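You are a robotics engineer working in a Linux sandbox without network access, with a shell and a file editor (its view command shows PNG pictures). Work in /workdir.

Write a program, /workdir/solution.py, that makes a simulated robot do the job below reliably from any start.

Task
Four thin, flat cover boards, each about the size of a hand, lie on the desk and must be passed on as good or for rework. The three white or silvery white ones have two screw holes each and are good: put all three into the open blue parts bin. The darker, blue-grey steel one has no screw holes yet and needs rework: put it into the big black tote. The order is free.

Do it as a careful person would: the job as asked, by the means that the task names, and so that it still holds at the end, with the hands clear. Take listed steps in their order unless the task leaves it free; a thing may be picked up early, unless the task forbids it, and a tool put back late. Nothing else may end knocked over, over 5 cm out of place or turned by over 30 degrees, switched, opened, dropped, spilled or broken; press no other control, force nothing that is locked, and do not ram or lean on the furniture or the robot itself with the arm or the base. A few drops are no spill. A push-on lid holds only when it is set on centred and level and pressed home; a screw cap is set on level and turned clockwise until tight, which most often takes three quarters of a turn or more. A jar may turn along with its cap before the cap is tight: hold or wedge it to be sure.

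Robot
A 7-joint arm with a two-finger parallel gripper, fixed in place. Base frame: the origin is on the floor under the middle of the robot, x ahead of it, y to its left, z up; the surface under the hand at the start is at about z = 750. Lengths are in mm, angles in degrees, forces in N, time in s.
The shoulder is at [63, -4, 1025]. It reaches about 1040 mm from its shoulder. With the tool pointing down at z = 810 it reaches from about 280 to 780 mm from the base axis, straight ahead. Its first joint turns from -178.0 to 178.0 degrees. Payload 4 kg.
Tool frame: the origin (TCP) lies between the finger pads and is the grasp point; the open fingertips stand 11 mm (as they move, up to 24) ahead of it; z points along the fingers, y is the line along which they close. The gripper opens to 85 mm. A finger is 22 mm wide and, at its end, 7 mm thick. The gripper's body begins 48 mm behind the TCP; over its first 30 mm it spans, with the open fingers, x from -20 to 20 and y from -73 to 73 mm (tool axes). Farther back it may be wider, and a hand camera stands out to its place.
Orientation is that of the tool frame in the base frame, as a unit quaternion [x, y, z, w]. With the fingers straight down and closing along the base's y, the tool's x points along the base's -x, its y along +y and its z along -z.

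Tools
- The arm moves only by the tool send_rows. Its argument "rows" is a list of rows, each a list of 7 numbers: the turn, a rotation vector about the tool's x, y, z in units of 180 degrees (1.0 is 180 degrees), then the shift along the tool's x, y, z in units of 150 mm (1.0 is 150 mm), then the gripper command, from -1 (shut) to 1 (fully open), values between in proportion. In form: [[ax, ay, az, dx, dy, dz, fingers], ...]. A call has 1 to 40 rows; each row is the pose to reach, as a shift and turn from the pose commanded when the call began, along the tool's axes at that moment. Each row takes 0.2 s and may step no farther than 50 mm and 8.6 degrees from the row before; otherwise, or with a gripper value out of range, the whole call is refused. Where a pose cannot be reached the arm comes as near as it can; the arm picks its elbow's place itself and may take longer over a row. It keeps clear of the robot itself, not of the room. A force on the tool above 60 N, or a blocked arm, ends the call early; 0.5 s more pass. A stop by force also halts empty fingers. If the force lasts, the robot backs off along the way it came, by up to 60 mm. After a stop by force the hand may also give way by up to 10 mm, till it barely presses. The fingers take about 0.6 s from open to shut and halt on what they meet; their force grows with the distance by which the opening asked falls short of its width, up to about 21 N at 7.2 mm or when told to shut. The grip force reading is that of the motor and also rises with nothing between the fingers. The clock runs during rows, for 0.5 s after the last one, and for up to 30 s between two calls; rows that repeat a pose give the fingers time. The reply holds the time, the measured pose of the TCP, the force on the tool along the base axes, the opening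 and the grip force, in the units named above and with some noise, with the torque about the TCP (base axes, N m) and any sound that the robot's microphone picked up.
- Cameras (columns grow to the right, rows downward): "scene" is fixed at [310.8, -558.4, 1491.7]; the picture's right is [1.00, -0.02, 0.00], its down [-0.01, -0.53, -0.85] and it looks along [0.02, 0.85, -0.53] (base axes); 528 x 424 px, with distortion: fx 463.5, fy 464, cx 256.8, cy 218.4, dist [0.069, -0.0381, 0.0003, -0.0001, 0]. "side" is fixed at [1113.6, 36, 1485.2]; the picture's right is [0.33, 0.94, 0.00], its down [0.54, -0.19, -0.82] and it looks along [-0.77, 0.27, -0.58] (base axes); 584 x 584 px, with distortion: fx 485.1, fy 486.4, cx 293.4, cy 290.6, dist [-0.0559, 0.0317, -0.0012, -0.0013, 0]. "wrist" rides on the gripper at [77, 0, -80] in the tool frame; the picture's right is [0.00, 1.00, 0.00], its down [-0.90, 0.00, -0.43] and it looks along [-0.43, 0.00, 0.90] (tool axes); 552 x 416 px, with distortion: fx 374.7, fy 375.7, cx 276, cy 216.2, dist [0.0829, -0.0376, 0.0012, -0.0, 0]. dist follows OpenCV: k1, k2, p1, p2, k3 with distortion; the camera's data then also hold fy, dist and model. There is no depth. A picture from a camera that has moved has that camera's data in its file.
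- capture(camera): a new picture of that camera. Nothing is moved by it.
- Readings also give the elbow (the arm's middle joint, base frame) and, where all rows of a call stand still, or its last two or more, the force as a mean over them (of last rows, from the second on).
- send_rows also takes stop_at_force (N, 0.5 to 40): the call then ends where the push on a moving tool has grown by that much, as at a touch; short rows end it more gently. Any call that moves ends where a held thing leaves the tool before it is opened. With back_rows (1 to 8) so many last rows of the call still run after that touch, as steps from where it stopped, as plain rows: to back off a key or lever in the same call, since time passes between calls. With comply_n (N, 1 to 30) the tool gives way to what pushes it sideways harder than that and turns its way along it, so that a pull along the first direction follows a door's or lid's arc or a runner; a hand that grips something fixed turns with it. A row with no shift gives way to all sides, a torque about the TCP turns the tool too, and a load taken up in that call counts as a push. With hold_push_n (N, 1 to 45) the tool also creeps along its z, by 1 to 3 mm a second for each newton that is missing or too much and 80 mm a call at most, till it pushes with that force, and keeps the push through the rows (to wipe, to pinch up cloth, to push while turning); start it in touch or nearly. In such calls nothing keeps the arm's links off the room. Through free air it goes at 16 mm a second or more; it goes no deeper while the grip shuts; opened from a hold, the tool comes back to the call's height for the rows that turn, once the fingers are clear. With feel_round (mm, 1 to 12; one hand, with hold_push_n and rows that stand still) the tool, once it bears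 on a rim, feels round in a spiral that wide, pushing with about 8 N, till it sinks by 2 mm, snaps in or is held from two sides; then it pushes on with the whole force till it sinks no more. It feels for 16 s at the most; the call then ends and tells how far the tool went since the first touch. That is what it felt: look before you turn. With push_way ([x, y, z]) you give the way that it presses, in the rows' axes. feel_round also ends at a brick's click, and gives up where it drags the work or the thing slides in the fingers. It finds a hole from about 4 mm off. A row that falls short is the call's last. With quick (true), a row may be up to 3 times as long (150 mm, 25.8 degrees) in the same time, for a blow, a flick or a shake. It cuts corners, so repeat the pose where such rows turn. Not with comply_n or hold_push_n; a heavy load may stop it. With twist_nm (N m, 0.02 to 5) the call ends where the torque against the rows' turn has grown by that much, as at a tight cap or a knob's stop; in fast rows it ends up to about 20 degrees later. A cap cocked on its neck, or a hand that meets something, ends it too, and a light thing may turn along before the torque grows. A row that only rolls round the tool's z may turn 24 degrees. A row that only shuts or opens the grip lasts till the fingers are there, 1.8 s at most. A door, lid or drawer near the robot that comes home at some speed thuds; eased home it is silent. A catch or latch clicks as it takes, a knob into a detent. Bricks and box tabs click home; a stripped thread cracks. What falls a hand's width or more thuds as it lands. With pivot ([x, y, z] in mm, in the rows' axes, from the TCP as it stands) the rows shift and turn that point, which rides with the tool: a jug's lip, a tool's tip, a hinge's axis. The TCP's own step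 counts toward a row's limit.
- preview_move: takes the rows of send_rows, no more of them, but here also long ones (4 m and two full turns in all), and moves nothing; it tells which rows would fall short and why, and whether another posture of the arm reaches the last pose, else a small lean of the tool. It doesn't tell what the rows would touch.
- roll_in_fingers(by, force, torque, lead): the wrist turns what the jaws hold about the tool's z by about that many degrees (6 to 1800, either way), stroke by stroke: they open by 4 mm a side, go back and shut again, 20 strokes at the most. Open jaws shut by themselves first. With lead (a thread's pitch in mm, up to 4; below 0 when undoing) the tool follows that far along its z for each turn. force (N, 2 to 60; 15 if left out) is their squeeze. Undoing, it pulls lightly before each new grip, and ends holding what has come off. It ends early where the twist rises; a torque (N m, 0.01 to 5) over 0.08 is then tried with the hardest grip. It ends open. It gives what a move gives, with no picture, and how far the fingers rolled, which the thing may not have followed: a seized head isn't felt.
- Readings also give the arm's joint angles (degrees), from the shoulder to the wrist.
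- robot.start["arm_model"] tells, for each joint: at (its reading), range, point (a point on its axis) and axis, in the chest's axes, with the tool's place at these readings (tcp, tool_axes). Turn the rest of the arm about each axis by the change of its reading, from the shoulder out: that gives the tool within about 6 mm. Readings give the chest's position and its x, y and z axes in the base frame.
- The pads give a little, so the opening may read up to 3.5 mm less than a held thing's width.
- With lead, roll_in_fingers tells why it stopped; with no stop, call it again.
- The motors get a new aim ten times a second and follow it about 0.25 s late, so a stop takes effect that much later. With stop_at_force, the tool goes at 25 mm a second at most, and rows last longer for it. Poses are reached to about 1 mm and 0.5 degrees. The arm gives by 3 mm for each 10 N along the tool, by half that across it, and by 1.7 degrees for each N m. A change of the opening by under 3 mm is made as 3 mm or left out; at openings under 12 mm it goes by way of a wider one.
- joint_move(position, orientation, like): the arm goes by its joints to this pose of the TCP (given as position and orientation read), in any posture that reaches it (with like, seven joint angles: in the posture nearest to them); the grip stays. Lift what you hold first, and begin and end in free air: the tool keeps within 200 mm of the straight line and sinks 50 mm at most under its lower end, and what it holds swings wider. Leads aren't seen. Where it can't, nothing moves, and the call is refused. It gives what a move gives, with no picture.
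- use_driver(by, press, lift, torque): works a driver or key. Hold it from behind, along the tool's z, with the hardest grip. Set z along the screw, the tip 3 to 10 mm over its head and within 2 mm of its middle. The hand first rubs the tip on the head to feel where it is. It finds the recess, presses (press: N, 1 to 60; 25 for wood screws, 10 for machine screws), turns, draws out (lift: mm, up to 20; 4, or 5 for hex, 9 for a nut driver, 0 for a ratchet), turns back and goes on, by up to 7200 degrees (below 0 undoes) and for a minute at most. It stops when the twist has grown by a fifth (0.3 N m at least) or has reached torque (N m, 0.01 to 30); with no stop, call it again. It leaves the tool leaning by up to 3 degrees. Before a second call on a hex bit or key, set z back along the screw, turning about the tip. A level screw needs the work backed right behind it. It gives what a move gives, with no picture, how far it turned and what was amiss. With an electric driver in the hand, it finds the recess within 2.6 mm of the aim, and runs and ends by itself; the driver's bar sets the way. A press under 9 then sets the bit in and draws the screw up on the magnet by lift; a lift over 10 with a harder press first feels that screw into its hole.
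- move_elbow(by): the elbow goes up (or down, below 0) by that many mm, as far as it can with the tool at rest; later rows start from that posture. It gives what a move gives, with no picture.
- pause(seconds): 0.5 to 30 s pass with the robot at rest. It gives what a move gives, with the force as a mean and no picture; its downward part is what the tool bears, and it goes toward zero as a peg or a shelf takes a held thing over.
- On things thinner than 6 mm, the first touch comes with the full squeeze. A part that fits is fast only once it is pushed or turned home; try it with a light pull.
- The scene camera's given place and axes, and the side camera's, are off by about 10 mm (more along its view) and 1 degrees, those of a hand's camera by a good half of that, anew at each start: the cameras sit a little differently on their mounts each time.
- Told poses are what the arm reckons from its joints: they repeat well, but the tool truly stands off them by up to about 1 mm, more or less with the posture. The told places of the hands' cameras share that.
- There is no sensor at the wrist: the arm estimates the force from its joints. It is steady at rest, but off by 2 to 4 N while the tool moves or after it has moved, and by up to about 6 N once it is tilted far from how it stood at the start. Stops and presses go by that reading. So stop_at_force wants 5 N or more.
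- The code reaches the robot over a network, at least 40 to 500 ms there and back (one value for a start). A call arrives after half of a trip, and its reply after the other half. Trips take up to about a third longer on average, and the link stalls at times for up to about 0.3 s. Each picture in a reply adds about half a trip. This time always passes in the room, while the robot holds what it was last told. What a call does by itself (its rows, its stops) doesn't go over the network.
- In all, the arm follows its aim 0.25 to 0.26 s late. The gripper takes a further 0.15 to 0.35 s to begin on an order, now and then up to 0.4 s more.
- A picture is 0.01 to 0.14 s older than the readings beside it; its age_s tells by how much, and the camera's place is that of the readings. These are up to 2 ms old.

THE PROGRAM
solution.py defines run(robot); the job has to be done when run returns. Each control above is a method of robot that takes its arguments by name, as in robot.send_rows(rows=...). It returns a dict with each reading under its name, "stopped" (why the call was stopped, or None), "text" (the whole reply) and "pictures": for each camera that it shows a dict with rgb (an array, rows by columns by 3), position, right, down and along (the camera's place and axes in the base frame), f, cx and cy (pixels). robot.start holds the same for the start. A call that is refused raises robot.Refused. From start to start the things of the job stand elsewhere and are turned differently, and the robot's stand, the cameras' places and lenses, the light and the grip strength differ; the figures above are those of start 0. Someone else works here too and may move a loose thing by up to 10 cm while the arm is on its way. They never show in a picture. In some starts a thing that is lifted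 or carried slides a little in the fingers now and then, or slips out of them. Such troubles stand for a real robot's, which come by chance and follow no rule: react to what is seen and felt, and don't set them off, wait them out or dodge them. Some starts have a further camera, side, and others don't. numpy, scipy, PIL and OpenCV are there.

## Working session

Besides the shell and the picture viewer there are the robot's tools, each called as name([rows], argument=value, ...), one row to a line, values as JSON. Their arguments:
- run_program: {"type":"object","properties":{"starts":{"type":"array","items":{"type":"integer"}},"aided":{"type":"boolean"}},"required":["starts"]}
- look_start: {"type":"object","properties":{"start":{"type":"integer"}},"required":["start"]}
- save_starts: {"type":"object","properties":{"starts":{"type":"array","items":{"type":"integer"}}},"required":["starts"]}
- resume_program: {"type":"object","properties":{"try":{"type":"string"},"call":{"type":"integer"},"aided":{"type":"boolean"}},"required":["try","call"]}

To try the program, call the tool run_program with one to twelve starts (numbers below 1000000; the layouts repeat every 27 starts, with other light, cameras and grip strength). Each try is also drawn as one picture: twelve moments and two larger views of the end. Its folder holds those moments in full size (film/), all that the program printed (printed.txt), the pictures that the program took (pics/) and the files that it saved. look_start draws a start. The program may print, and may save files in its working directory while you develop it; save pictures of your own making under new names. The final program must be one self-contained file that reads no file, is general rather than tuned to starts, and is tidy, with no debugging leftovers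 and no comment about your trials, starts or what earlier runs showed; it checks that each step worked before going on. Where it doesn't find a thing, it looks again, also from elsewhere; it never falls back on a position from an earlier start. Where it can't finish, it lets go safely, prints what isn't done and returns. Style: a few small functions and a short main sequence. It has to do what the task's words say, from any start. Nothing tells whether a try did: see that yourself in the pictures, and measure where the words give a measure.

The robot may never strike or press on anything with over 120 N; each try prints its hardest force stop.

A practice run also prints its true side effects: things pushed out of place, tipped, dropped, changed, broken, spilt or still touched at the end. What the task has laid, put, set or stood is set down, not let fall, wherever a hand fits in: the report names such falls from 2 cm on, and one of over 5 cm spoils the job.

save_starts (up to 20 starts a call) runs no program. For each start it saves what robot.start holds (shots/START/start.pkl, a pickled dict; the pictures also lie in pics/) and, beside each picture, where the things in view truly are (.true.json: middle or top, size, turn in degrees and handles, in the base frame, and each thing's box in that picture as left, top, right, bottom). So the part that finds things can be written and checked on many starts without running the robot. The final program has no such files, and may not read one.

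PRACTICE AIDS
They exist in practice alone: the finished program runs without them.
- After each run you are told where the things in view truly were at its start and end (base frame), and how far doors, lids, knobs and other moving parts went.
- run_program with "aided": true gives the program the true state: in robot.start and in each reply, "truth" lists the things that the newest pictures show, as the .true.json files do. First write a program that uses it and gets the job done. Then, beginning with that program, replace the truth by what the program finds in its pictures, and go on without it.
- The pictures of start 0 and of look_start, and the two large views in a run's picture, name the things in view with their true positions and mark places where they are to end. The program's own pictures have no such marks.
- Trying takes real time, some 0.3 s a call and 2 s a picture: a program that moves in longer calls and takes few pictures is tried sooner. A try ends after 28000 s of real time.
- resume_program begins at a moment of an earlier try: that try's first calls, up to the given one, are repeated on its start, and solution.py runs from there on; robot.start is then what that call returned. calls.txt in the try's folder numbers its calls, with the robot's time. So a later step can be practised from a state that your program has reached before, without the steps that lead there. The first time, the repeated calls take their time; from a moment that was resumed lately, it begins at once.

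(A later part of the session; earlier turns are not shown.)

run_program(starts=[2005,2006,2007,2008,2009,2010,2011,2012,2013,2014])

```text
start 2005: the program ran to its end; ended at 312 s after 124 calls; force stops 0; side effects: none; picture: runs/025_start2005/film.png
truly, at the start (base frame, mm): blank cover plate middle [467.0, 414.0, 752.0], turned -136.0 degrees; cover plates bin middle [760.0, 265.0, 795.0], turned -135.0 degrees; steel blank plate middle [508.0, 575.0, 751.0], turned -46.0 degrees; black storage tote middle [109.0, 739.0, 835.0], turned -132.0 degrees; blank cover plate middle [594.0, 424.0, 752.0], turned -135.0 degrees; blank cover plate middle [453.0, 264.0, 752.0], turned -112.0 degrees; purple cordless drill chuck middle [590.0, 185.0, 943.0], turned to -0.0 degrees (shut 0.0, open 360.0); purple cordless drill direction switch middle [673.0, 116.0, 975.0], turned to 20.0 degrees (shut -20.0, open 20.0); purple cordless drill trigger middle [642.0, 142.0, 901.0], slid to -0.0 (shut 0.0, open 8.0); purple cordless drill middle [655.0, 130.0, 883.0], turned -130.0 degrees
truly, at the end (base frame, mm): blank cover plate middle [766.0, 263.0, 756.0], turned 44.0 degrees; cover plates bin middle [760.0, 265.0, 795.0], turned -135.0 degrees; steel blank plate middle [121.0, 730.0, 758.0], turned 139.0 degrees; black storage tote middle [109.0, 739.0, 835.0], turned -132.0 degrees; blank cover plate middle [763.0, 265.0, 761.0], turned -136.0 degrees; blank cover plate middle [786.0, 241.0, 766.0], turned -136.0 degrees; purple cordless drill chuck middle [590.0, 185.0, 943.0], turned to -0.0 degrees (shut 0.0, open 360.0); purple cordless drill trigger middle [642.0, 142.0, 901.0], slid to -0.0 (shut 0.0, open 8.0); heat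 shrink sleeve middle [276.0, 506.0, 752.0], turned -69.0 degrees; purple cordless drill direction switch middle [673.0, 116.0, 975.0], turned to 20.0 degrees (shut -20.0, open 20.0); heat shrink sleeve middle [288.0, 523.0, 752.0], turned -73.0 degrees; purple cordless drill middle [655.0, 130.0, 883.0], turned -130.0 degrees; heat shrink sleeve middle [300.0, 539.0, 752.0], turned -77.0 degrees; heat shrink sleeve middle [312.0, 555.0, 752.0], turned -81.0 degrees; heat shrink sleeve middle [221.0, 550.0, 752.0], turned -43.0 degrees; heat shrink sleeve middle [233.0, 566.0, 752.0], turned -47.0 degrees
truly, parts that move: purple cordless drill chuck turns from 0 (shut) to 360 (open) degrees: -0 at the start, -0 to -0 on the way, -0 at the end; purple cordless drill direction switch turns from -20 (shut) to 20 (open) degrees: 20 at the start, 20 to 20 on the way, 20 at the end; purple cordless drill trigger slides from 0 (shut) to 8 (open) mm: -0 at the start, -0 to -0 on the way, -0 at the end; telephone one key slides from 0 (shut) to 3 (open) mm: -0 at the start, -0 to -0 on the way, -0 at the end; telephone four key slides from 0 (shut) to 3 (open) mm: -0 at the start, -0 to -0 on the way, -0 at the end; telephone seven key slides from 0 (shut) to 3 (open) mm: -0 at the start, -0 to -0 on the way, -0 at the end; telephone star key slides from 0 (shut) to 3 (open) mm: -0 at the start, -0 to -0 on the way, -0 at the end; telephone two key slides from 0 (shut) to 3 (open) mm: -0 at the start, -0 to -0 on the way, -0 at the end
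straight straight survey picks trestle put0 put4 c0.91 MISSw pickw put2 c1.31 pickw put7 c1.27 pickw put12 c1.16 cpu42

start 2006: the program ran to its end; ended at 266 s after 116 calls; force stops 0; side effects: none; picture: runs/025_start2006/film.png
truly, at the start (base frame, mm): blank cover plate middle [344.0, 463.0, 752.0], turned -54.0 degrees; cover plates bin middle [689.0, 265.0, 795.0], turned -135.0 degrees; steel blank plate middle [417.0, 530.0, 751.0], turned -45.0 degrees; black storage tote middle [39.0, 739.0, 835.0], turned -132.0 degrees; blank cover plate middle [522.0, 458.0, 752.0], turned -137.0 degrees; blank cover plate middle [443.0, 231.0, 752.0], turned 66.0 degrees; purple cordless drill chuck middle [519.0, 185.0, 943.0], turned to -0.0 degrees (shut 0.0, open 360.0); purple cordless drill direction switch middle [602.0, 116.0, 975.0], turned to 20.0 degrees (shut -20.0, open 20.0); purple cordless drill trigger middle [571.0, 142.0, 901.0], slid to -0.0 (shut 0.0, open 8.0); purple cordless drill middle [585.0, 130.0, 883.0], turned -130.0 degrees; camera monitor middle [698.0, 493.0, 1000.0], turned -45.0 degrees; drill battery pack middle [582.0, 132.0, 772.0], turned -130.0 degrees
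truly, at the end (base frame, mm): blank cover plate middle [692.0, 262.0, 756.0], turned -135.0 degrees; cover plates bin middle [690.0, 265.0, 795.0], turned -135.0 degrees; steel blank plate middle [36.0, 740.0, 758.0], turned 138.0 degrees; black storage tote middle [39.0, 739.0, 835.0], turned -132.0 degrees; blank cover plate middle [692.0, 264.0, 761.0], turned -135.0 degrees; blank cover plate middle [691.0, 263.0, 766.0], turned 45.0 degrees; purple cordless drill chuck middle [519.0, 185.0, 943.0], turned to -0.0 degrees (shut 0.0, open 360.0); purple cordless drill trigger middle [571.0, 142.0, 901.0], slid to -0.0 (shut 0.0, open 8.0); purple cordless drill direction switch middle [602.0, 116.0, 975.0], turned to 20.0 degrees (shut -20.0, open 20.0); purple cordless drill middle [585.0, 130.0, 883.0], turned -130.0 degrees; heat shrink sleeve middle [205.0, 506.0, 752.0], turned -69.0 degrees; heat shrink sleeve middle [217.0, 523.0, 752.0], turned -73.0 degrees; heat shrink sleeve middle [229.0, 539.0, 752.0], turned -77.0 degrees; heat shrink sleeve middle [241.0, 555.0, 752.0], turned -81.0 degrees; black test lead middle [230.0, 580.0, 752.0]; drill battery pack middle [582.0, 132.0, 772.0], turned -130.0 degrees
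truly, parts that move: purple cordless drill chuck turns from 0 (shut) to 360 (open) degrees: -0 at the start, -0 to -0 on the way, -0 at the end; purple cordless drill direction switch turns from -20 (shut) to 20 (open) degrees: 20 at the start, 20 to 20 on the way, 20 at the end; purple cordless drill trigger slides from 0 (shut) to 8 (open) mm: -0 at the start, -0 to -0 on the way, -0 at the end; telephone one key slides from 0 (shut) to 3 (open) mm: -0 at the start, -0 to -0 on the way, -0 at the end; telephone four key slides from 0 (shut) to 3 (open) mm: -0 at the start, -0 to -0 on the way, -0 at the end; telephone seven key slides from 0 (shut) to 3 (open) mm: -0 at the start, -0 to -0 on the way, -0 at the end; telephone two key slides from 0 (shut) to 3 (open) mm: -0 at the start, -0 to -0 on the way, -0 at the end; telephone five key slides from 0 (shut) to 3 (open) mm: -0 at the start, -0 to -0 on the way, -0 at the end
survey pickw put1 c1.34 picks trestle put0 put4 c0.92 pickw put5 c1.33 slide pickw put10 c1.29 cpu41

start 2007: the program ran to its end; ended at 290 s after 125 calls; force stops 0; side effects: none; picture: runs/025_start2007/film.png
truly, at the start (base frame, mm): blank cover plate middle [293.0, 329.0, 752.0], turned -147.0 degrees; cover plates bin middle [725.0, 230.0, 795.0], turned -135.0 degrees; steel blank plate middle [420.0, 480.0, 751.0], turned 96.0 degrees; black storage tote middle [74.0, 704.0, 835.0], turned -132.0 degrees; blank cover plate middle [554.0, 369.0, 752.0], turned -78.0 degrees; blank cover plate middle [435.0, 243.0, 752.0], turned 41.0 degrees; heat shrink sleeve middle [185.0, 515.0, 752.0], turned -43.0 degrees; heat shrink sleeve middle [240.0, 471.0, 752.0], turned -69.0 degrees
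truly, at the end (base frame, mm): blank cover plate middle [726.0, 229.0, 761.0], turned -135.0 degrees; cover plates bin middle [725.0, 230.0, 795.0], turned -135.0 degrees; steel blank plate middle [83.0, 695.0, 758.0], turned -43.0 degrees; black storage tote middle [74.0, 704.0, 835.0], turned -132.0 degrees; blank cover plate middle [729.0, 229.0, 756.0], turned -134.0 degrees; blank cover plate middle [747.0, 208.0, 766.0], turned 45.0 degrees; purple cordless drill chuck middle [555.0, 150.0, 943.0], turned to -0.0 degrees (shut 0.0, open 360.0); heat shrink sleeve middle [240.0, 471.0, 752.0], turned -69.0 degrees; purple cordless drill direction switch middle [638.0, 80.0, 975.0], turned to 20.0 degrees (shut -20.0, open 20.0); heat shrink sleeve middle [252.0, 487.0, 752.0], turned -73.0 degrees; heat shrink sleeve middle [264.0, 504.0, 752.0], turned -77.0 degrees; purple cordless drill middle [620.0, 95.0, 883.0], turned -130.0 degrees; heat shrink sleeve middle [276.0, 520.0, 752.0], turned -81.0 degrees; heat shrink sleeve middle [185.0, 515.0, 752.0], turned -43.0 degrees; black test lead middle [265.0, 544.0, 752.0]; heat shrink sleeve middle [197.0, 531.0, 752.0], turned -47.0 degrees
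truly, parts that move: telephone one key slides from 0 (shut) to 3 (open) mm: -0 at the start, -0 to -0 on the way, -0 at the end; telephone four key slides from 0 (shut) to 3 (open) mm: -0 at the start, -0 to -0 on the way, -0 at the end; telephone seven key slides from 0 (shut) to 3 (open) mm: -0 at the start, -0 to -0 on the way, -0 at the end; telephone two key slides from 0 (shut) to 3 (open) mm: -0 at the start, -0 to -0 on the way, -0 at the end; telephone five key slides from 0 (shut) to 3 (open) mm: -0 at the start, -0 to -0 on the way, -0 at the end; telephone star key slides from 0 (shut) to 3 (open) mm: -0 at the start, -0 to -0 on the way, -0 at the end; telephone eight key slides from 0 (shut) to 3 (open) mm: -0 at the start, -0 to -0 on the way, -0 at the end; telephone three key slides from 0 (shut) to 3 (open) mm: -0 at the start, -0 to -0 on the way, -0 at the end
straight survey picks trestle LOST[507 432 820] NOPUT picks trestle put-1 put0 c0.91 pickw put0 c1.29 pickw put6 c1.32 pickw put10 c1.02 cpu40

start 2008: the program ran to its end; ended at 271 s after 131 calls; force stops 0; side effects: none; picture: runs/025_start2008/film.png
truly, at the start (base frame, mm): blank cover plate middle [274.0, 470.0, 752.0], turned 171.0 degrees; cover plates bin middle [654.0, 301.0, 795.0], turned -135.0 degrees; steel blank plate middle [391.0, 589.0, 751.0], turned -74.0 degrees; black storage tote middle [3.0, 774.0, 835.0], turned -132.0 degrees; blank cover plate middle [416.0, 424.0, 752.0], turned 116.0 degrees; blank cover plate middle [397.0, 204.0, 752.0], turned 51.0 degrees; purple cordless drill chuck middle [484.0, 221.0, 943.0], turned to -0.0 degrees (shut 0.0, open 360.0); purple cordless drill direction switch middle [567.0, 151.0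, 975.0], turned to 20.0 degrees (shut -20.0, open 20.0); purple cordless drill trigger middle [536.0, 177.0, 901.0], slid to -0.0 (shut 0.0, open 8.0)
truly, at the end (base frame, mm): blank cover plate middle [653.0, 301.0, 756.0], turned 45.0 degrees; cover plates bin middle [654.0, 301.0, 795.0], turned -135.0 degrees; steel blank plate middle [-6.0, 782.0, 758.0], turned -42.0 degrees; black storage tote middle [3.0, 774.0, 835.0], turned -132.0 degrees; blank cover plate middle [656.0, 300.0, 761.0], turned 45.0 degrees; blank cover plate middle [655.0, 300.0, 766.0], turned 46.0 degrees; purple cordless drill chuck middle [484.0, 221.0, 943.0], turned to -0.0 degrees (shut 0.0, open 360.0); purple cordless drill direction switch middle [567.0, 151.0, 975.0], turned to 20.0 degrees (shut -20.0, open 20.0); purple cordless drill middle [549.0, 166.0, 883.0], turned -130.0 degrees; heat shrink sleeve middle [170.0, 542.0, 752.0], turned -69.0 degrees; heat shrink sleeve middle [182.0, 558.0, 752.0], turned -73.0 degrees; drill battery pack middle [547.0, 168.0, 772.0], turned -130.0 degrees; heat shrink sleeve middle [194.0, 574.0, 752.0], turned -77.0 degrees; heat shrink sleeve middle [206.0, 590.0, 752.0], turned -81.0 degrees
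truly, parts that move: purple cordless drill chuck turns from 0 (shut) to 360 (open) degrees: -0 at the start, -0 to -0 on the way, -0 at the end; purple cordless drill direction switch turns from -20 (shut) to 20 (open) degrees: 20 at the start, 20 to 20 on the way, 20 at the end; purple cordless drill trigger slides from 0 (shut) to 8 (open) mm: -0 at the start, -0 to -0 on the way, -0 at the end; telephone one key slides from 0 (shut) to 3 (open) mm: -0 at the start, -0 to -0 on the way, -0 at the end; telephone four key slides from 0 (shut) to 3 (open) mm: -0 at the start, -0 to -0 on the way, -0 at the end; telephone seven key slides from 0 (shut) to 3 (open) mm: -0 at the start, -0 to -0 on the way, -0 at the end; telephone star key slides from 0 (shut) to 3 (open) mm: -0 at the start, -0 to -0 on the way, -0 at the end; telephone two key slides from 0 (shut) to 3 (open) mm: -0 at the start, -0 to -0 on the way, -0 at the end
straight straight straight survey picks trestle put-0 put4 c0.89 LOST[269 439 763] pickw put1 c1.35 MISSw pickw put5 c1.23 slide pickw put10 c1.26 cpu39

start 2009: the program ran to its end; ended at 305 s after 137 calls; force stops 0; side effects: none; picture: runs/025_start2009/film.png
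truly, at the start (base frame, mm): blank cover plate middle [334.0, 375.0, 752.0], turned 58.0 degrees; cover plates bin middle [689.0, 265.0, 795.0], turned -135.0 degrees; steel blank plate middle [359.0, 475.0, 751.0], turned 137.0 degrees; black storage tote middle [39.0, 739.0, 835.0], turned -132.0 degrees; blank cover plate middle [523.0, 406.0, 752.0], turned 74.0 degrees; blank cover plate middle [445.0, 229.0, 752.0], turned -163.0 degrees
truly, at the end (base frame, mm): blank cover plate middle [692.0, 265.0, 756.0], turned 44.0 degrees; cover plates bin middle [690.0, 266.0, 795.0], turned -135.0 degrees; steel blank plate middle [41.0, 739.0, 758.0], turned -42.0 degrees; black storage tote middle [39.0, 739.0, 835.0], turned -132.0 degrees; blank cover plate middle [713.0, 245.0, 761.0], turned 45.0 degrees; blank cover plate middle [692.0, 263.0, 766.0], turned -136.0 degrees; purple cordless drill chuck middle [519.0, 185.0, 943.0], turned to -0.0 degrees (shut 0.0, open 360.0); purple cordless drill trigger middle [571.0, 141.0, 901.0], slid to -0.0 (shut 0.0, open 8.0); purple cordless drill direction switch middle [602.0, 116.0, 975.0], turned to 20.0 degrees (shut -20.0, open 20.0); purple cordless drill middle [585.0, 130.0, 883.0], turned -130.0 degrees; heat shrink sleeve middle [205.0, 506.0, 752.0], turned -69.0 degrees; heat shrink sleeve middle [217.0, 523.0, 752.0], turned -73.0 degrees; heat shrink sleeve middle [229.0, 539.0, 752.0], turned -77.0 degrees; heat shrink sleeve middle [241.0, 555.0, 752.0], turned -81.0 degrees; black test lead middle [230.0, 580.0, 752.0]; heat shrink sleeve middle [150.0, 550.0, 752.0], turned -43.0 degrees
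truly, parts that move: telephone one key slides from 0 (shut) to 3 (open) mm: -0 at the start, -0 to -0 on the way, -0 at the end; telephone four key slides from 0 (shut) to 3 (open) mm: -0 at the start, -0 to -0 on the way, -0 at the end; purple cordless drill chuck turns from 0 (shut) to 360 (open) degrees: -0 at the start, -0 to -0 on the way, -0 at the end; purple cordless drill direction switch turns from -20 (shut) to 20 (open) degrees: 20 at the start, 20 to 20 on the way, 20 at the end; purple cordless drill trigger slides from 0 (shut) to 8 (open) mm: -0 at the start, -0 to -0 on the way, -0 at the end; stubby impact driver chuck turns from 0 (shut) to 360 (open) degrees: -0 at the start, -0 to -0 on the way, -0 at the end; monitor power key slides from 0 (shut) to 3 (open) mm: -0 at the start, -0 to -0 on the way, -0 at the end; telephone two key slides from 0 (shut) to 3 (open) mm: -0 at the start, -0 to -0 on the way, -0 at the end
straight survey straight MISSs picks trestle put-0 put4 c0.84 pickw put1 c1.20 straight LOST[495 415 762] pickw put5 c1.05 slide LOST[372 317 764] LOST[373 318 766] pickw put10 c1.15 cpu43

start 2010: the program ran to its end; ended at 391 s after 177 calls; force stops 2, the hardest at 60 N; side effects: none; picture: runs/025_start2010/film.png
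truly, at the start (base frame, mm): blank cover plate middle [396.0, 438.0, 752.0], turned -8.0 degrees; cover plates bin middle [760.0, 265.0, 795.0], turned -135.0 degrees; steel blank plate middle [488.0, 530.0, 751.0], turned -45.0 degrees; black storage tote middle [109.0, 739.0, 835.0], turned -132.0 degrees; blank cover plate middle [615.0, 413.0, 752.0], turned -14.0 degrees; blank cover plate middle [520.0, 236.0, 752.0], turned -73.0 degrees; purple cordless drill chuck middle [590.0, 185.0, 943.0], turned to -0.0 degrees (shut 0.0, open 360.0)
truly, at the end (base frame, mm): blank cover plate middle [764.0, 271.0, 756.0], turned -136.0 degrees; cover plates bin middle [761.0, 266.0, 795.0], turned -135.0 degrees; steel blank plate middle [100.0, 748.0, 758.0], turned -41.0 degrees; black storage tote middle [109.0, 739.0, 835.0], turned -132.0 degrees; blank cover plate middle [763.0, 272.0, 761.0], turned -136.0 degrees; blank cover plate middle [520.0, 236.0, 752.0], turned -73.0 degrees; purple cordless drill chuck middle [574.0, 166.0, 943.0], turned to 346.1 degrees (shut 0.0, open 360.0); purple cordless drill direction switch middle [670.0, 116.0, 975.0], turned to 20.0 degrees (shut -20.0, open 20.0); purple cordless drill middle [649.0, 127.0, 883.0], turned -117.0 degrees; drill battery pack middle [647.0, 128.0, 772.0], turned -117.0 degrees; camera monitor middle [769.0, 493.0, 1000.0], turned -45.0 degrees
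truly, parts that move: purple cordless drill chuck turns from 0 (shut) to 360 (open) degrees: -0 at the start, -0 to 347.2 on the way, 346.1 at the end; telephone one key slides from 0 (shut) to 3 (open) mm: -0 at the start, -0 to -0 on the way, -0 at the end; telephone four key slides from 0 (shut) to 3 (open) mm: -0 at the start, -0 to -0 on the way, -0 at the end; telephone seven key slides from 0 (shut) to 3 (open) mm: -0 at the start, -0 to -0 on the way, -0 at the end; telephone two key slides from 0 (shut) to 3 (open) mm: -0 at the start, -0 to -0 on the way, -0 at the end; purple cordless drill direction switch turns from -20 (shut) to 20 (open) degrees: 20 at the start, 20 to 20 on the way, 20 at the end; small spray bottle trigger turns from 0 (shut) to 20 (open) degrees: -0 at the start, -0 to -0 on the way, -0 at the end; stubby impact driver chuck turns from 0 (shut) to 360 (open) degrees: -0 at the start, -0 to -0 on the way, -0 at the end
Not done: 1 board(s) not seen into the bin.
STOP[-26.3 812 1130] straight straight survey straight picks trestle put0 put1 c0.89 MISSw pickw put2 c1.26 short[492 231 799] MISSw short[490 227 813] pickw LOST[582 446 895] NOPUT pickw put7 c1.27 STOP[488 227 805] MISSw short[490 232 799] MISSw short[489 228 813] short[525 239 813] short[520 229 1048] slide short[523 238 812] short[523 231 1049] slide short[522 237 813] short[524 234 1048] slide short[522 237 812] cpu68

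start 2011: the program ran to its end; ended at 278 s after 116 calls; force stops 0; side effects: monitor was pushed out of place; picture: runs/025_start2011/film.png
truly, at the start (base frame, mm): blank cover plate middle [450.0, 88.0, 752.0], turned -93.0 degrees; cover plates bin middle [675.0, -250.0, 795.0], turned 180.0 degrees; steel blank plate middle [656.0, 108.0, 751.0], turned 152.0 degrees; black storage tote middle [550.0, 545.0, 835.0], turned -177.0 degrees; blank cover plate middle [670.0, -20.0, 752.0], turned 180.0 degrees; blank cover plate middle [532.0, -44.0, 752.0], turned -38.0 degrees; purple cordless drill chuck middle [498.0, -187.0, 943.0], turned to -0.0 degrees (shut 0.0, open 360.0); purple cordless drill direction switch middle [507.0, -294.0, 975.0], turned to 20.0 degrees (shut -20.0, open 20.0); heat shrink sleeve middle [503.0, 263.0, 752.0], turned -114.0 degrees; heat shrink sleeve middle [523.0, 266.0, 752.0], turned -118.0 degrees; purple cordless drill middle [505.0, -272.0, 883.0], turned -175.0 degrees; heat shrink sleeve middle [543.0, 269.0, 752.0], turned -122.0 degrees; heat shrink sleeve middle [563.0, 272.0, 752.0], turned -126.0 degrees; heat shrink sleeve middle [495.0, 333.0, 752.0], turned -88.0 degrees
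truly, at the end (base frame, mm): blank cover plate middle [673.0, -240.0, 756.0], turned -177.0 degrees; cover plates bin middle [672.0, -238.0, 795.0], turned -177.0 degrees; steel blank plate middle [549.0, 545.0, 758.0], turned 93.0 degrees; black storage tote middle [550.0, 545.0, 835.0], turned -177.0 degrees; blank cover plate middle [673.0, -270.0, 766.0], turned -177.0 degrees; blank cover plate middle [673.0, -239.0, 761.0], turned 3.0 degrees; purple cordless drill chuck middle [498.0, -187.0, 943.0], turned to -0.0 degrees (shut 0.0, open 360.0); purple cordless drill direction switch middle [507.0, -294.0, 975.0], turned to 20.0 degrees (shut -20.0, open 20.0); purple cordless drill middle [505.0, -272.0, 883.0], turned -175.0 degrees; heat shrink sleeve middle [503.0, 263.0, 752.0], turned -114.0 degrees; heat shrink sleeve middle [523.0, 266.0, 752.0], turned -118.0 degrees; heat shrink sleeve middle [543.0, 269.0, 752.0], turned -122.0 degrees; heat shrink sleeve middle [563.0, 272.0, 752.0], turned -126.0 degrees; black test lead middle [573.0, 297.0, 752.0]; heat shrink sleeve middle [495.0, 333.0, 752.0], turned -88.0 degrees; drill battery pack middle [505.0, -269.0, 772.0], turned -175.0 degrees
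truly, parts that move: purple cordless drill chuck turns from 0 (shut) to 360 (open) degrees: -0 at the start, -0 to -0 on the way, -0 at the end; purple cordless drill direction switch turns from -20 (shut) to 20 (open) degrees: 20 at the start, 20 to 20 on the way, 20 at the end; stubby impact driver chuck turns from 0 (shut) to 360 (open) degrees: -0 at the start, -0 to -0 on the way, -0 at the end; small spray bottle trigger turns from 0 (shut) to 20 (open) degrees: -0 at the start, -0 to -0 on the way, -0 at the end; monitor power key slides from 0 (shut) to 3 (open) mm: -0 at the start, -0 to -0 on the way, -0 at the end; telephone one key slides from 0 (shut) to 3 (open) mm: -0 at the start, -0 to -0 on the way, -0 at the end; telephone two key slides from 0 (shut) to 3 (open) mm: -0 at the start, -0 to -0 on the way, -0 at the end; telephone four key slides from 0 (shut) to 3 (open) mm: -0 at the start, -0 to -0 on the way, -0 at the end
straight survey picks trestle LOST[628 122 799] NOPUT picks trestle put0 put3 c0.92 pickw put0 c1.18 pickw put6 c1.17 pickw put10 c1.06 cpu34

start 2012: the program ran to its end; ended at 249 s after 104 calls; force stops 0; side effects: none; picture: runs/025_start2012/film.png
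truly, at the start (base frame, mm): blank cover plate middle [284.0, 443.0, 752.0], turned 113.0 degrees; cover plates bin middle [689.0, 336.0, 795.0], turned -135.0 degrees; steel blank plate middle [417.0, 601.0, 751.0], turned -45.0 degrees; black storage tote middle [39.0, 810.0, 835.0], turned -132.0 degrees; blank cover plate middle [454.0, 465.0, 752.0], turned -148.0 degrees; blank cover plate middle [361.0, 349.0, 752.0], turned -63.0 degrees; purple cordless drill chuck middle [519.0, 256.0, 943.0], turned to -0.0 degrees (shut 0.0, open 360.0)
truly, at the end (base frame, mm): blank cover plate middle [699.0, 336.0, 761.0], turned 45.0 degrees; cover plates bin middle [690.0, 337.0, 795.0], turned -135.0 degrees; steel blank plate middle [33.0, 820.0, 758.0], turned 138.0 degrees; black storage tote middle [39.0, 810.0, 835.0], turned -132.0 degrees; blank cover plate middle [694.0, 341.0, 766.0], turned -135.0 degrees; blank cover plate middle [699.0, 336.0, 756.0], turned -136.0 degrees; purple cordless drill chuck middle [519.0, 256.0, 943.0], turned to -0.0 degrees (shut 0.0, open 360.0); purple cordless drill direction switch middle [602.0, 186.0, 975.0], turned to 20.0 degrees (shut -20.0, open 20.0); purple cordless drill middle [585.0, 201.0, 883.0], turned -130.0 degrees; heat shrink sleeve middle [205.0, 577.0, 752.0], turned -69.0 degrees; drill battery pack middle [582.0, 203.0, 772.0], turned -130.0 degrees; heat shrink sleeve middle [217.0, 593.0, 752.0], turned -73.0 degrees
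truly, parts that move: purple cordless drill chuck turns from 0 (shut) to 360 (open) degrees: -0 at the start, -0 to -0 on the way, -0 at the end; telephone one key slides from 0 (shut) to 3 (open) mm: -0 at the start, -0 to -0 on the way, -0 at the end; telephone four key slides from 0 (shut) to 3 (open) mm: -0 at the start, -0 to -0 on the way, -0 at the end; telephone seven key slides from 0 (shut) to 3 (open) mm: -0 at the start, -0 to -0 on the way, -0 at the end; purple cordless drill direction switch turns from -20 (shut) to 20 (open) degrees: 20 at the start, 20 to 20 on the way, 20 at the end; stubby impact driver chuck turns from 0 (shut) to 360 (open) degrees: -0 at the start, -0 to -0 on the way, -0 at the end; monitor power key slides from 0 (shut) to 3 (open) mm: -0 at the start, -0 to -0 on the way, -0 at the end; telephone two key slides from 0 (shut) to 3 (open) mm: -0 at the start, -0 to -0 on the way, -0 at the end
survey picks trestle put0 put13 c0.00 c0.00 c0.00 c0.91 pickw put1 c1.28 pickw put6 c1.26 pickw put10 c0.92 cpu31

start 2013: the program ran to its end; ended at 269 s after 115 calls; force stops 0; side effects: none; picture: runs/025_start2013/film.png
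truly, at the start (base frame, mm): blank cover plate middle [256.0, 365.0, 752.0], turned -97.0 degrees; cover plates bin middle [689.0, 265.0, 795.0], turned -135.0 degrees; steel blank plate middle [381.0, 475.0, 751.0], turned -40.0 degrees; black storage tote middle [39.0, 739.0, 835.0], turned -132.0 degrees; blank cover plate middle [484.0, 439.0, 752.0], turned 137.0 degrees; blank cover plate middle [460.0, 237.0, 752.0], turned -132.0 degrees; purple cordless drill chuck middle [519.0, 185.0, 943.0], turned to -0.0 degrees (shut 0.0, open 360.0); purple cordless drill direction switch middle [602.0, 116.0, 975.0], turned to 20.0 degrees (shut -20.0, open 20.0); purple cordless drill trigger middle [571.0, 142.0, 901.0], slid to -0.0 (shut 0.0, open 8.0); purple cordless drill middle [585.0, 130.0, 883.0], turned -130.0 degrees; drill battery pack middle [582.0, 132.0, 772.0], turned -130.0 degrees
truly, at the end (base frame, mm): blank cover plate middle [692.0, 265.0, 761.0], turned -135.0 degrees; cover plates bin middle [690.0, 266.0, 795.0], turned -135.0 degrees; steel blank plate middle [32.0, 746.0, 758.0], turned -42.0 degrees; black storage tote middle [39.0, 739.0, 835.0], turned -132.0 degrees; blank cover plate middle [693.0, 265.0, 756.0], turned 45.0 degrees; blank cover plate middle [712.0, 245.0, 766.0], turned -135.0 degrees; purple cordless drill chuck middle [519.0, 185.0, 943.0], turned to -0.0 degrees (shut 0.0, open 360.0); purple cordless drill direction switch middle [602.0, 116.0, 975.0], turned to 20.0 degrees (shut -20.0, open 20.0); purple cordless drill middle [585.0, 130.0, 883.0], turned -130.0 degrees; heat shrink sleeve middle [205.0, 506.0, 752.0], turned -69.0 degrees; heat shrink sleeve middle [217.0, 523.0, 752.0], turned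 -73.0 degrees; heat shrink sleeve middle [229.0, 539.0, 752.0], turned -77.0 degrees; heat shrink sleeve middle [241.0, 555.0, 752.0], turned -81.0 degrees; drill battery pack middle [582.0, 132.0, 772.0], turned -130.0 degrees; black test lead middle [230.0, 580.0, 752.0]; heat shrink sleeve middle [150.0, 550.0, 752.0], turned -43.0 degrees
truly, parts that move: purple cordless drill chuck turns from 0 (shut) to 360 (open) degrees: -0 at the start, -0 to -0 on the way, -0 at the end; purple cordless drill direction switch turns from -20 (shut) to 20 (open) degrees: 20 at the start, 20 to 20 on the way, 20 at the end; purple cordless drill trigger slides from 0 (shut) to 8 (open) mm: -0 at the start, -0 to -0 on the way, -0 at the end; telephone one key slides from 0 (shut) to 3 (open) mm: -0 at the start, -0 to -0 on the way, -0 at the end; telephone four key slides from 0 (shut) to 3 (open) mm: -0 at the start, -0 to -0 on the way, -0 at the end; telephone seven key slides from 0 (shut) to 3 (open) mm: -0 at the start, -0 to -0 on the way, -0 at the end; telephone two key slides from 0 (shut) to 3 (open) mm: -0 at the start, -0 to -0 on the way, -0 at the end; telephone star key slides from 0 (shut) to 3 (open) mm: -0 at the start, -0 to -0 on the way, -0 at the end
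straight survey picks trestle put-0 put0 c0.88 pickw put0 c1.25 pickw put5 c0.90 slide pickw put10 c1.09 cpu37

start 2014: the program ran to its end; ended at 281 s after 117 calls; force stops 0; side effects: none; picture: runs/025_start2014/film.png
truly, at the start (base frame, mm): blank cover plate middle [278.0, 433.0, 752.0], turned 139.0 degrees; cover plates bin middle [689.0, 265.0, 795.0], turned -135.0 degrees; steel blank plate middle [390.0, 528.0, 751.0], turned -43.0 degrees; black storage tote middle [39.0, 739.0, 835.0], turned -132.0 degrees; blank cover plate middle [477.0, 401.0, 752.0], turned 5.0 degrees; blank cover plate middle [405.0, 272.0, 752.0], turned -171.0 degrees; heat shrink sleeve middle [150.0, 550.0, 752.0], turned -43.0 degrees; heat shrink sleeve middle [205.0, 506.0, 752.0], turned -69.0 degrees; heat shrink sleeve middle [162.0, 566.0, 752.0], turned -47.0 degrees; heat shrink sleeve middle [217.0, 523.0, 752.0], turned -73.0 degrees; heat shrink sleeve middle [174.0, 583.0, 752.0], turned -51.0 degrees; heat shrink sleeve middle [229.0, 539.0, 752.0], turned -77.0 degrees; heat shrink sleeve middle [186.0, 599.0, 752.0], turned -55.0 degrees; heat shrink sleeve middle [241.0, 555.0, 752.0], turned -81.0 degrees; black test lead middle [230.0, 580.0, 752.0]; heat shrink sleeve middle [198.0, 615.0, 752.0], turned -59.0 degrees
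truly, at the end (base frame, mm): blank cover plate middle [692.0, 262.0, 756.0], turned 45.0 degrees; cover plates bin middle [689.0, 265.0, 795.0], turned -135.0 degrees; steel blank plate middle [28.0, 747.0, 758.0], turned -42.0 degrees; black storage tote middle [39.0, 739.0, 835.0], turned -132.0 degrees; blank cover plate middle [690.0, 265.0, 761.0], turned 45.0 degrees; blank cover plate middle [712.0, 243.0, 766.0], turned -134.0 degrees; purple cordless drill chuck middle [519.0, 185.0, 943.0], turned to -0.0 degrees (shut 0.0, open 360.0); purple cordless drill direction switch middle [602.0, 116.0, 975.0], turned to 20.0 degrees (shut -20.0, open 20.0); purple cordless drill middle [585.0, 130.0, 883.0], turned -130.0 degrees; heat shrink sleeve middle [205.0, 506.0, 752.0], turned -69.0 degrees; heat shrink sleeve middle [217.0, 523.0, 752.0], turned -73.0 degrees; heat shrink sleeve middle [229.0, 539.0, 752.0], turned -77.0 degrees; heat shrink sleeve middle [241.0, 555.0, 752.0], turned -81.0 degrees; black test lead middle [230.0, 580.0, 752.0]; heat shrink sleeve middle [150.0, 550.0, 752.0], turned -43.0 degrees; drill battery pack middle [582.0, 132.0, 772.0], turned -130.0 degrees
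truly, parts that move: telephone one key slides from 0 (shut) to 3 (open) mm: -0 at the start, -0 to -0 on the way, -0 at the end; telephone four key slides from 0 (shut) to 3 (open) mm: -0 at the start, -0 to -0 on the way, -0 at the end; telephone seven key slides from 0 (shut) to 3 (open) mm: -0 at the start, -0 to -0 on the way, -0 at the end; telephone two key slides from 0 (shut) to 3 (open) mm: -0 at the start, -0 to -0 on the way, -0 at the end; telephone star key slides from 0 (shut) to 3 (open) mm: -0 at the start, -0 to -0 on the way, -0 at the end; telephone five key slides from 0 (shut) to 3 (open) mm: -0 at the start, -0 to -0 on the way, -0 at the end; telephone eight key slides from 0 (shut) to 3 (open) mm: -0 at the start, -0 to -0 on the way, -0 at the end; telephone zero key slides from 0 (shut) to 3 (open) mm: -0 at the start, -0 to -0 on the way, -0 at the end
straight survey straight picks trestle put0 put0 c0.88 pickw put0 c1.30 pickw put5 c1.25 pickw put10 c1.06 cpu39
```

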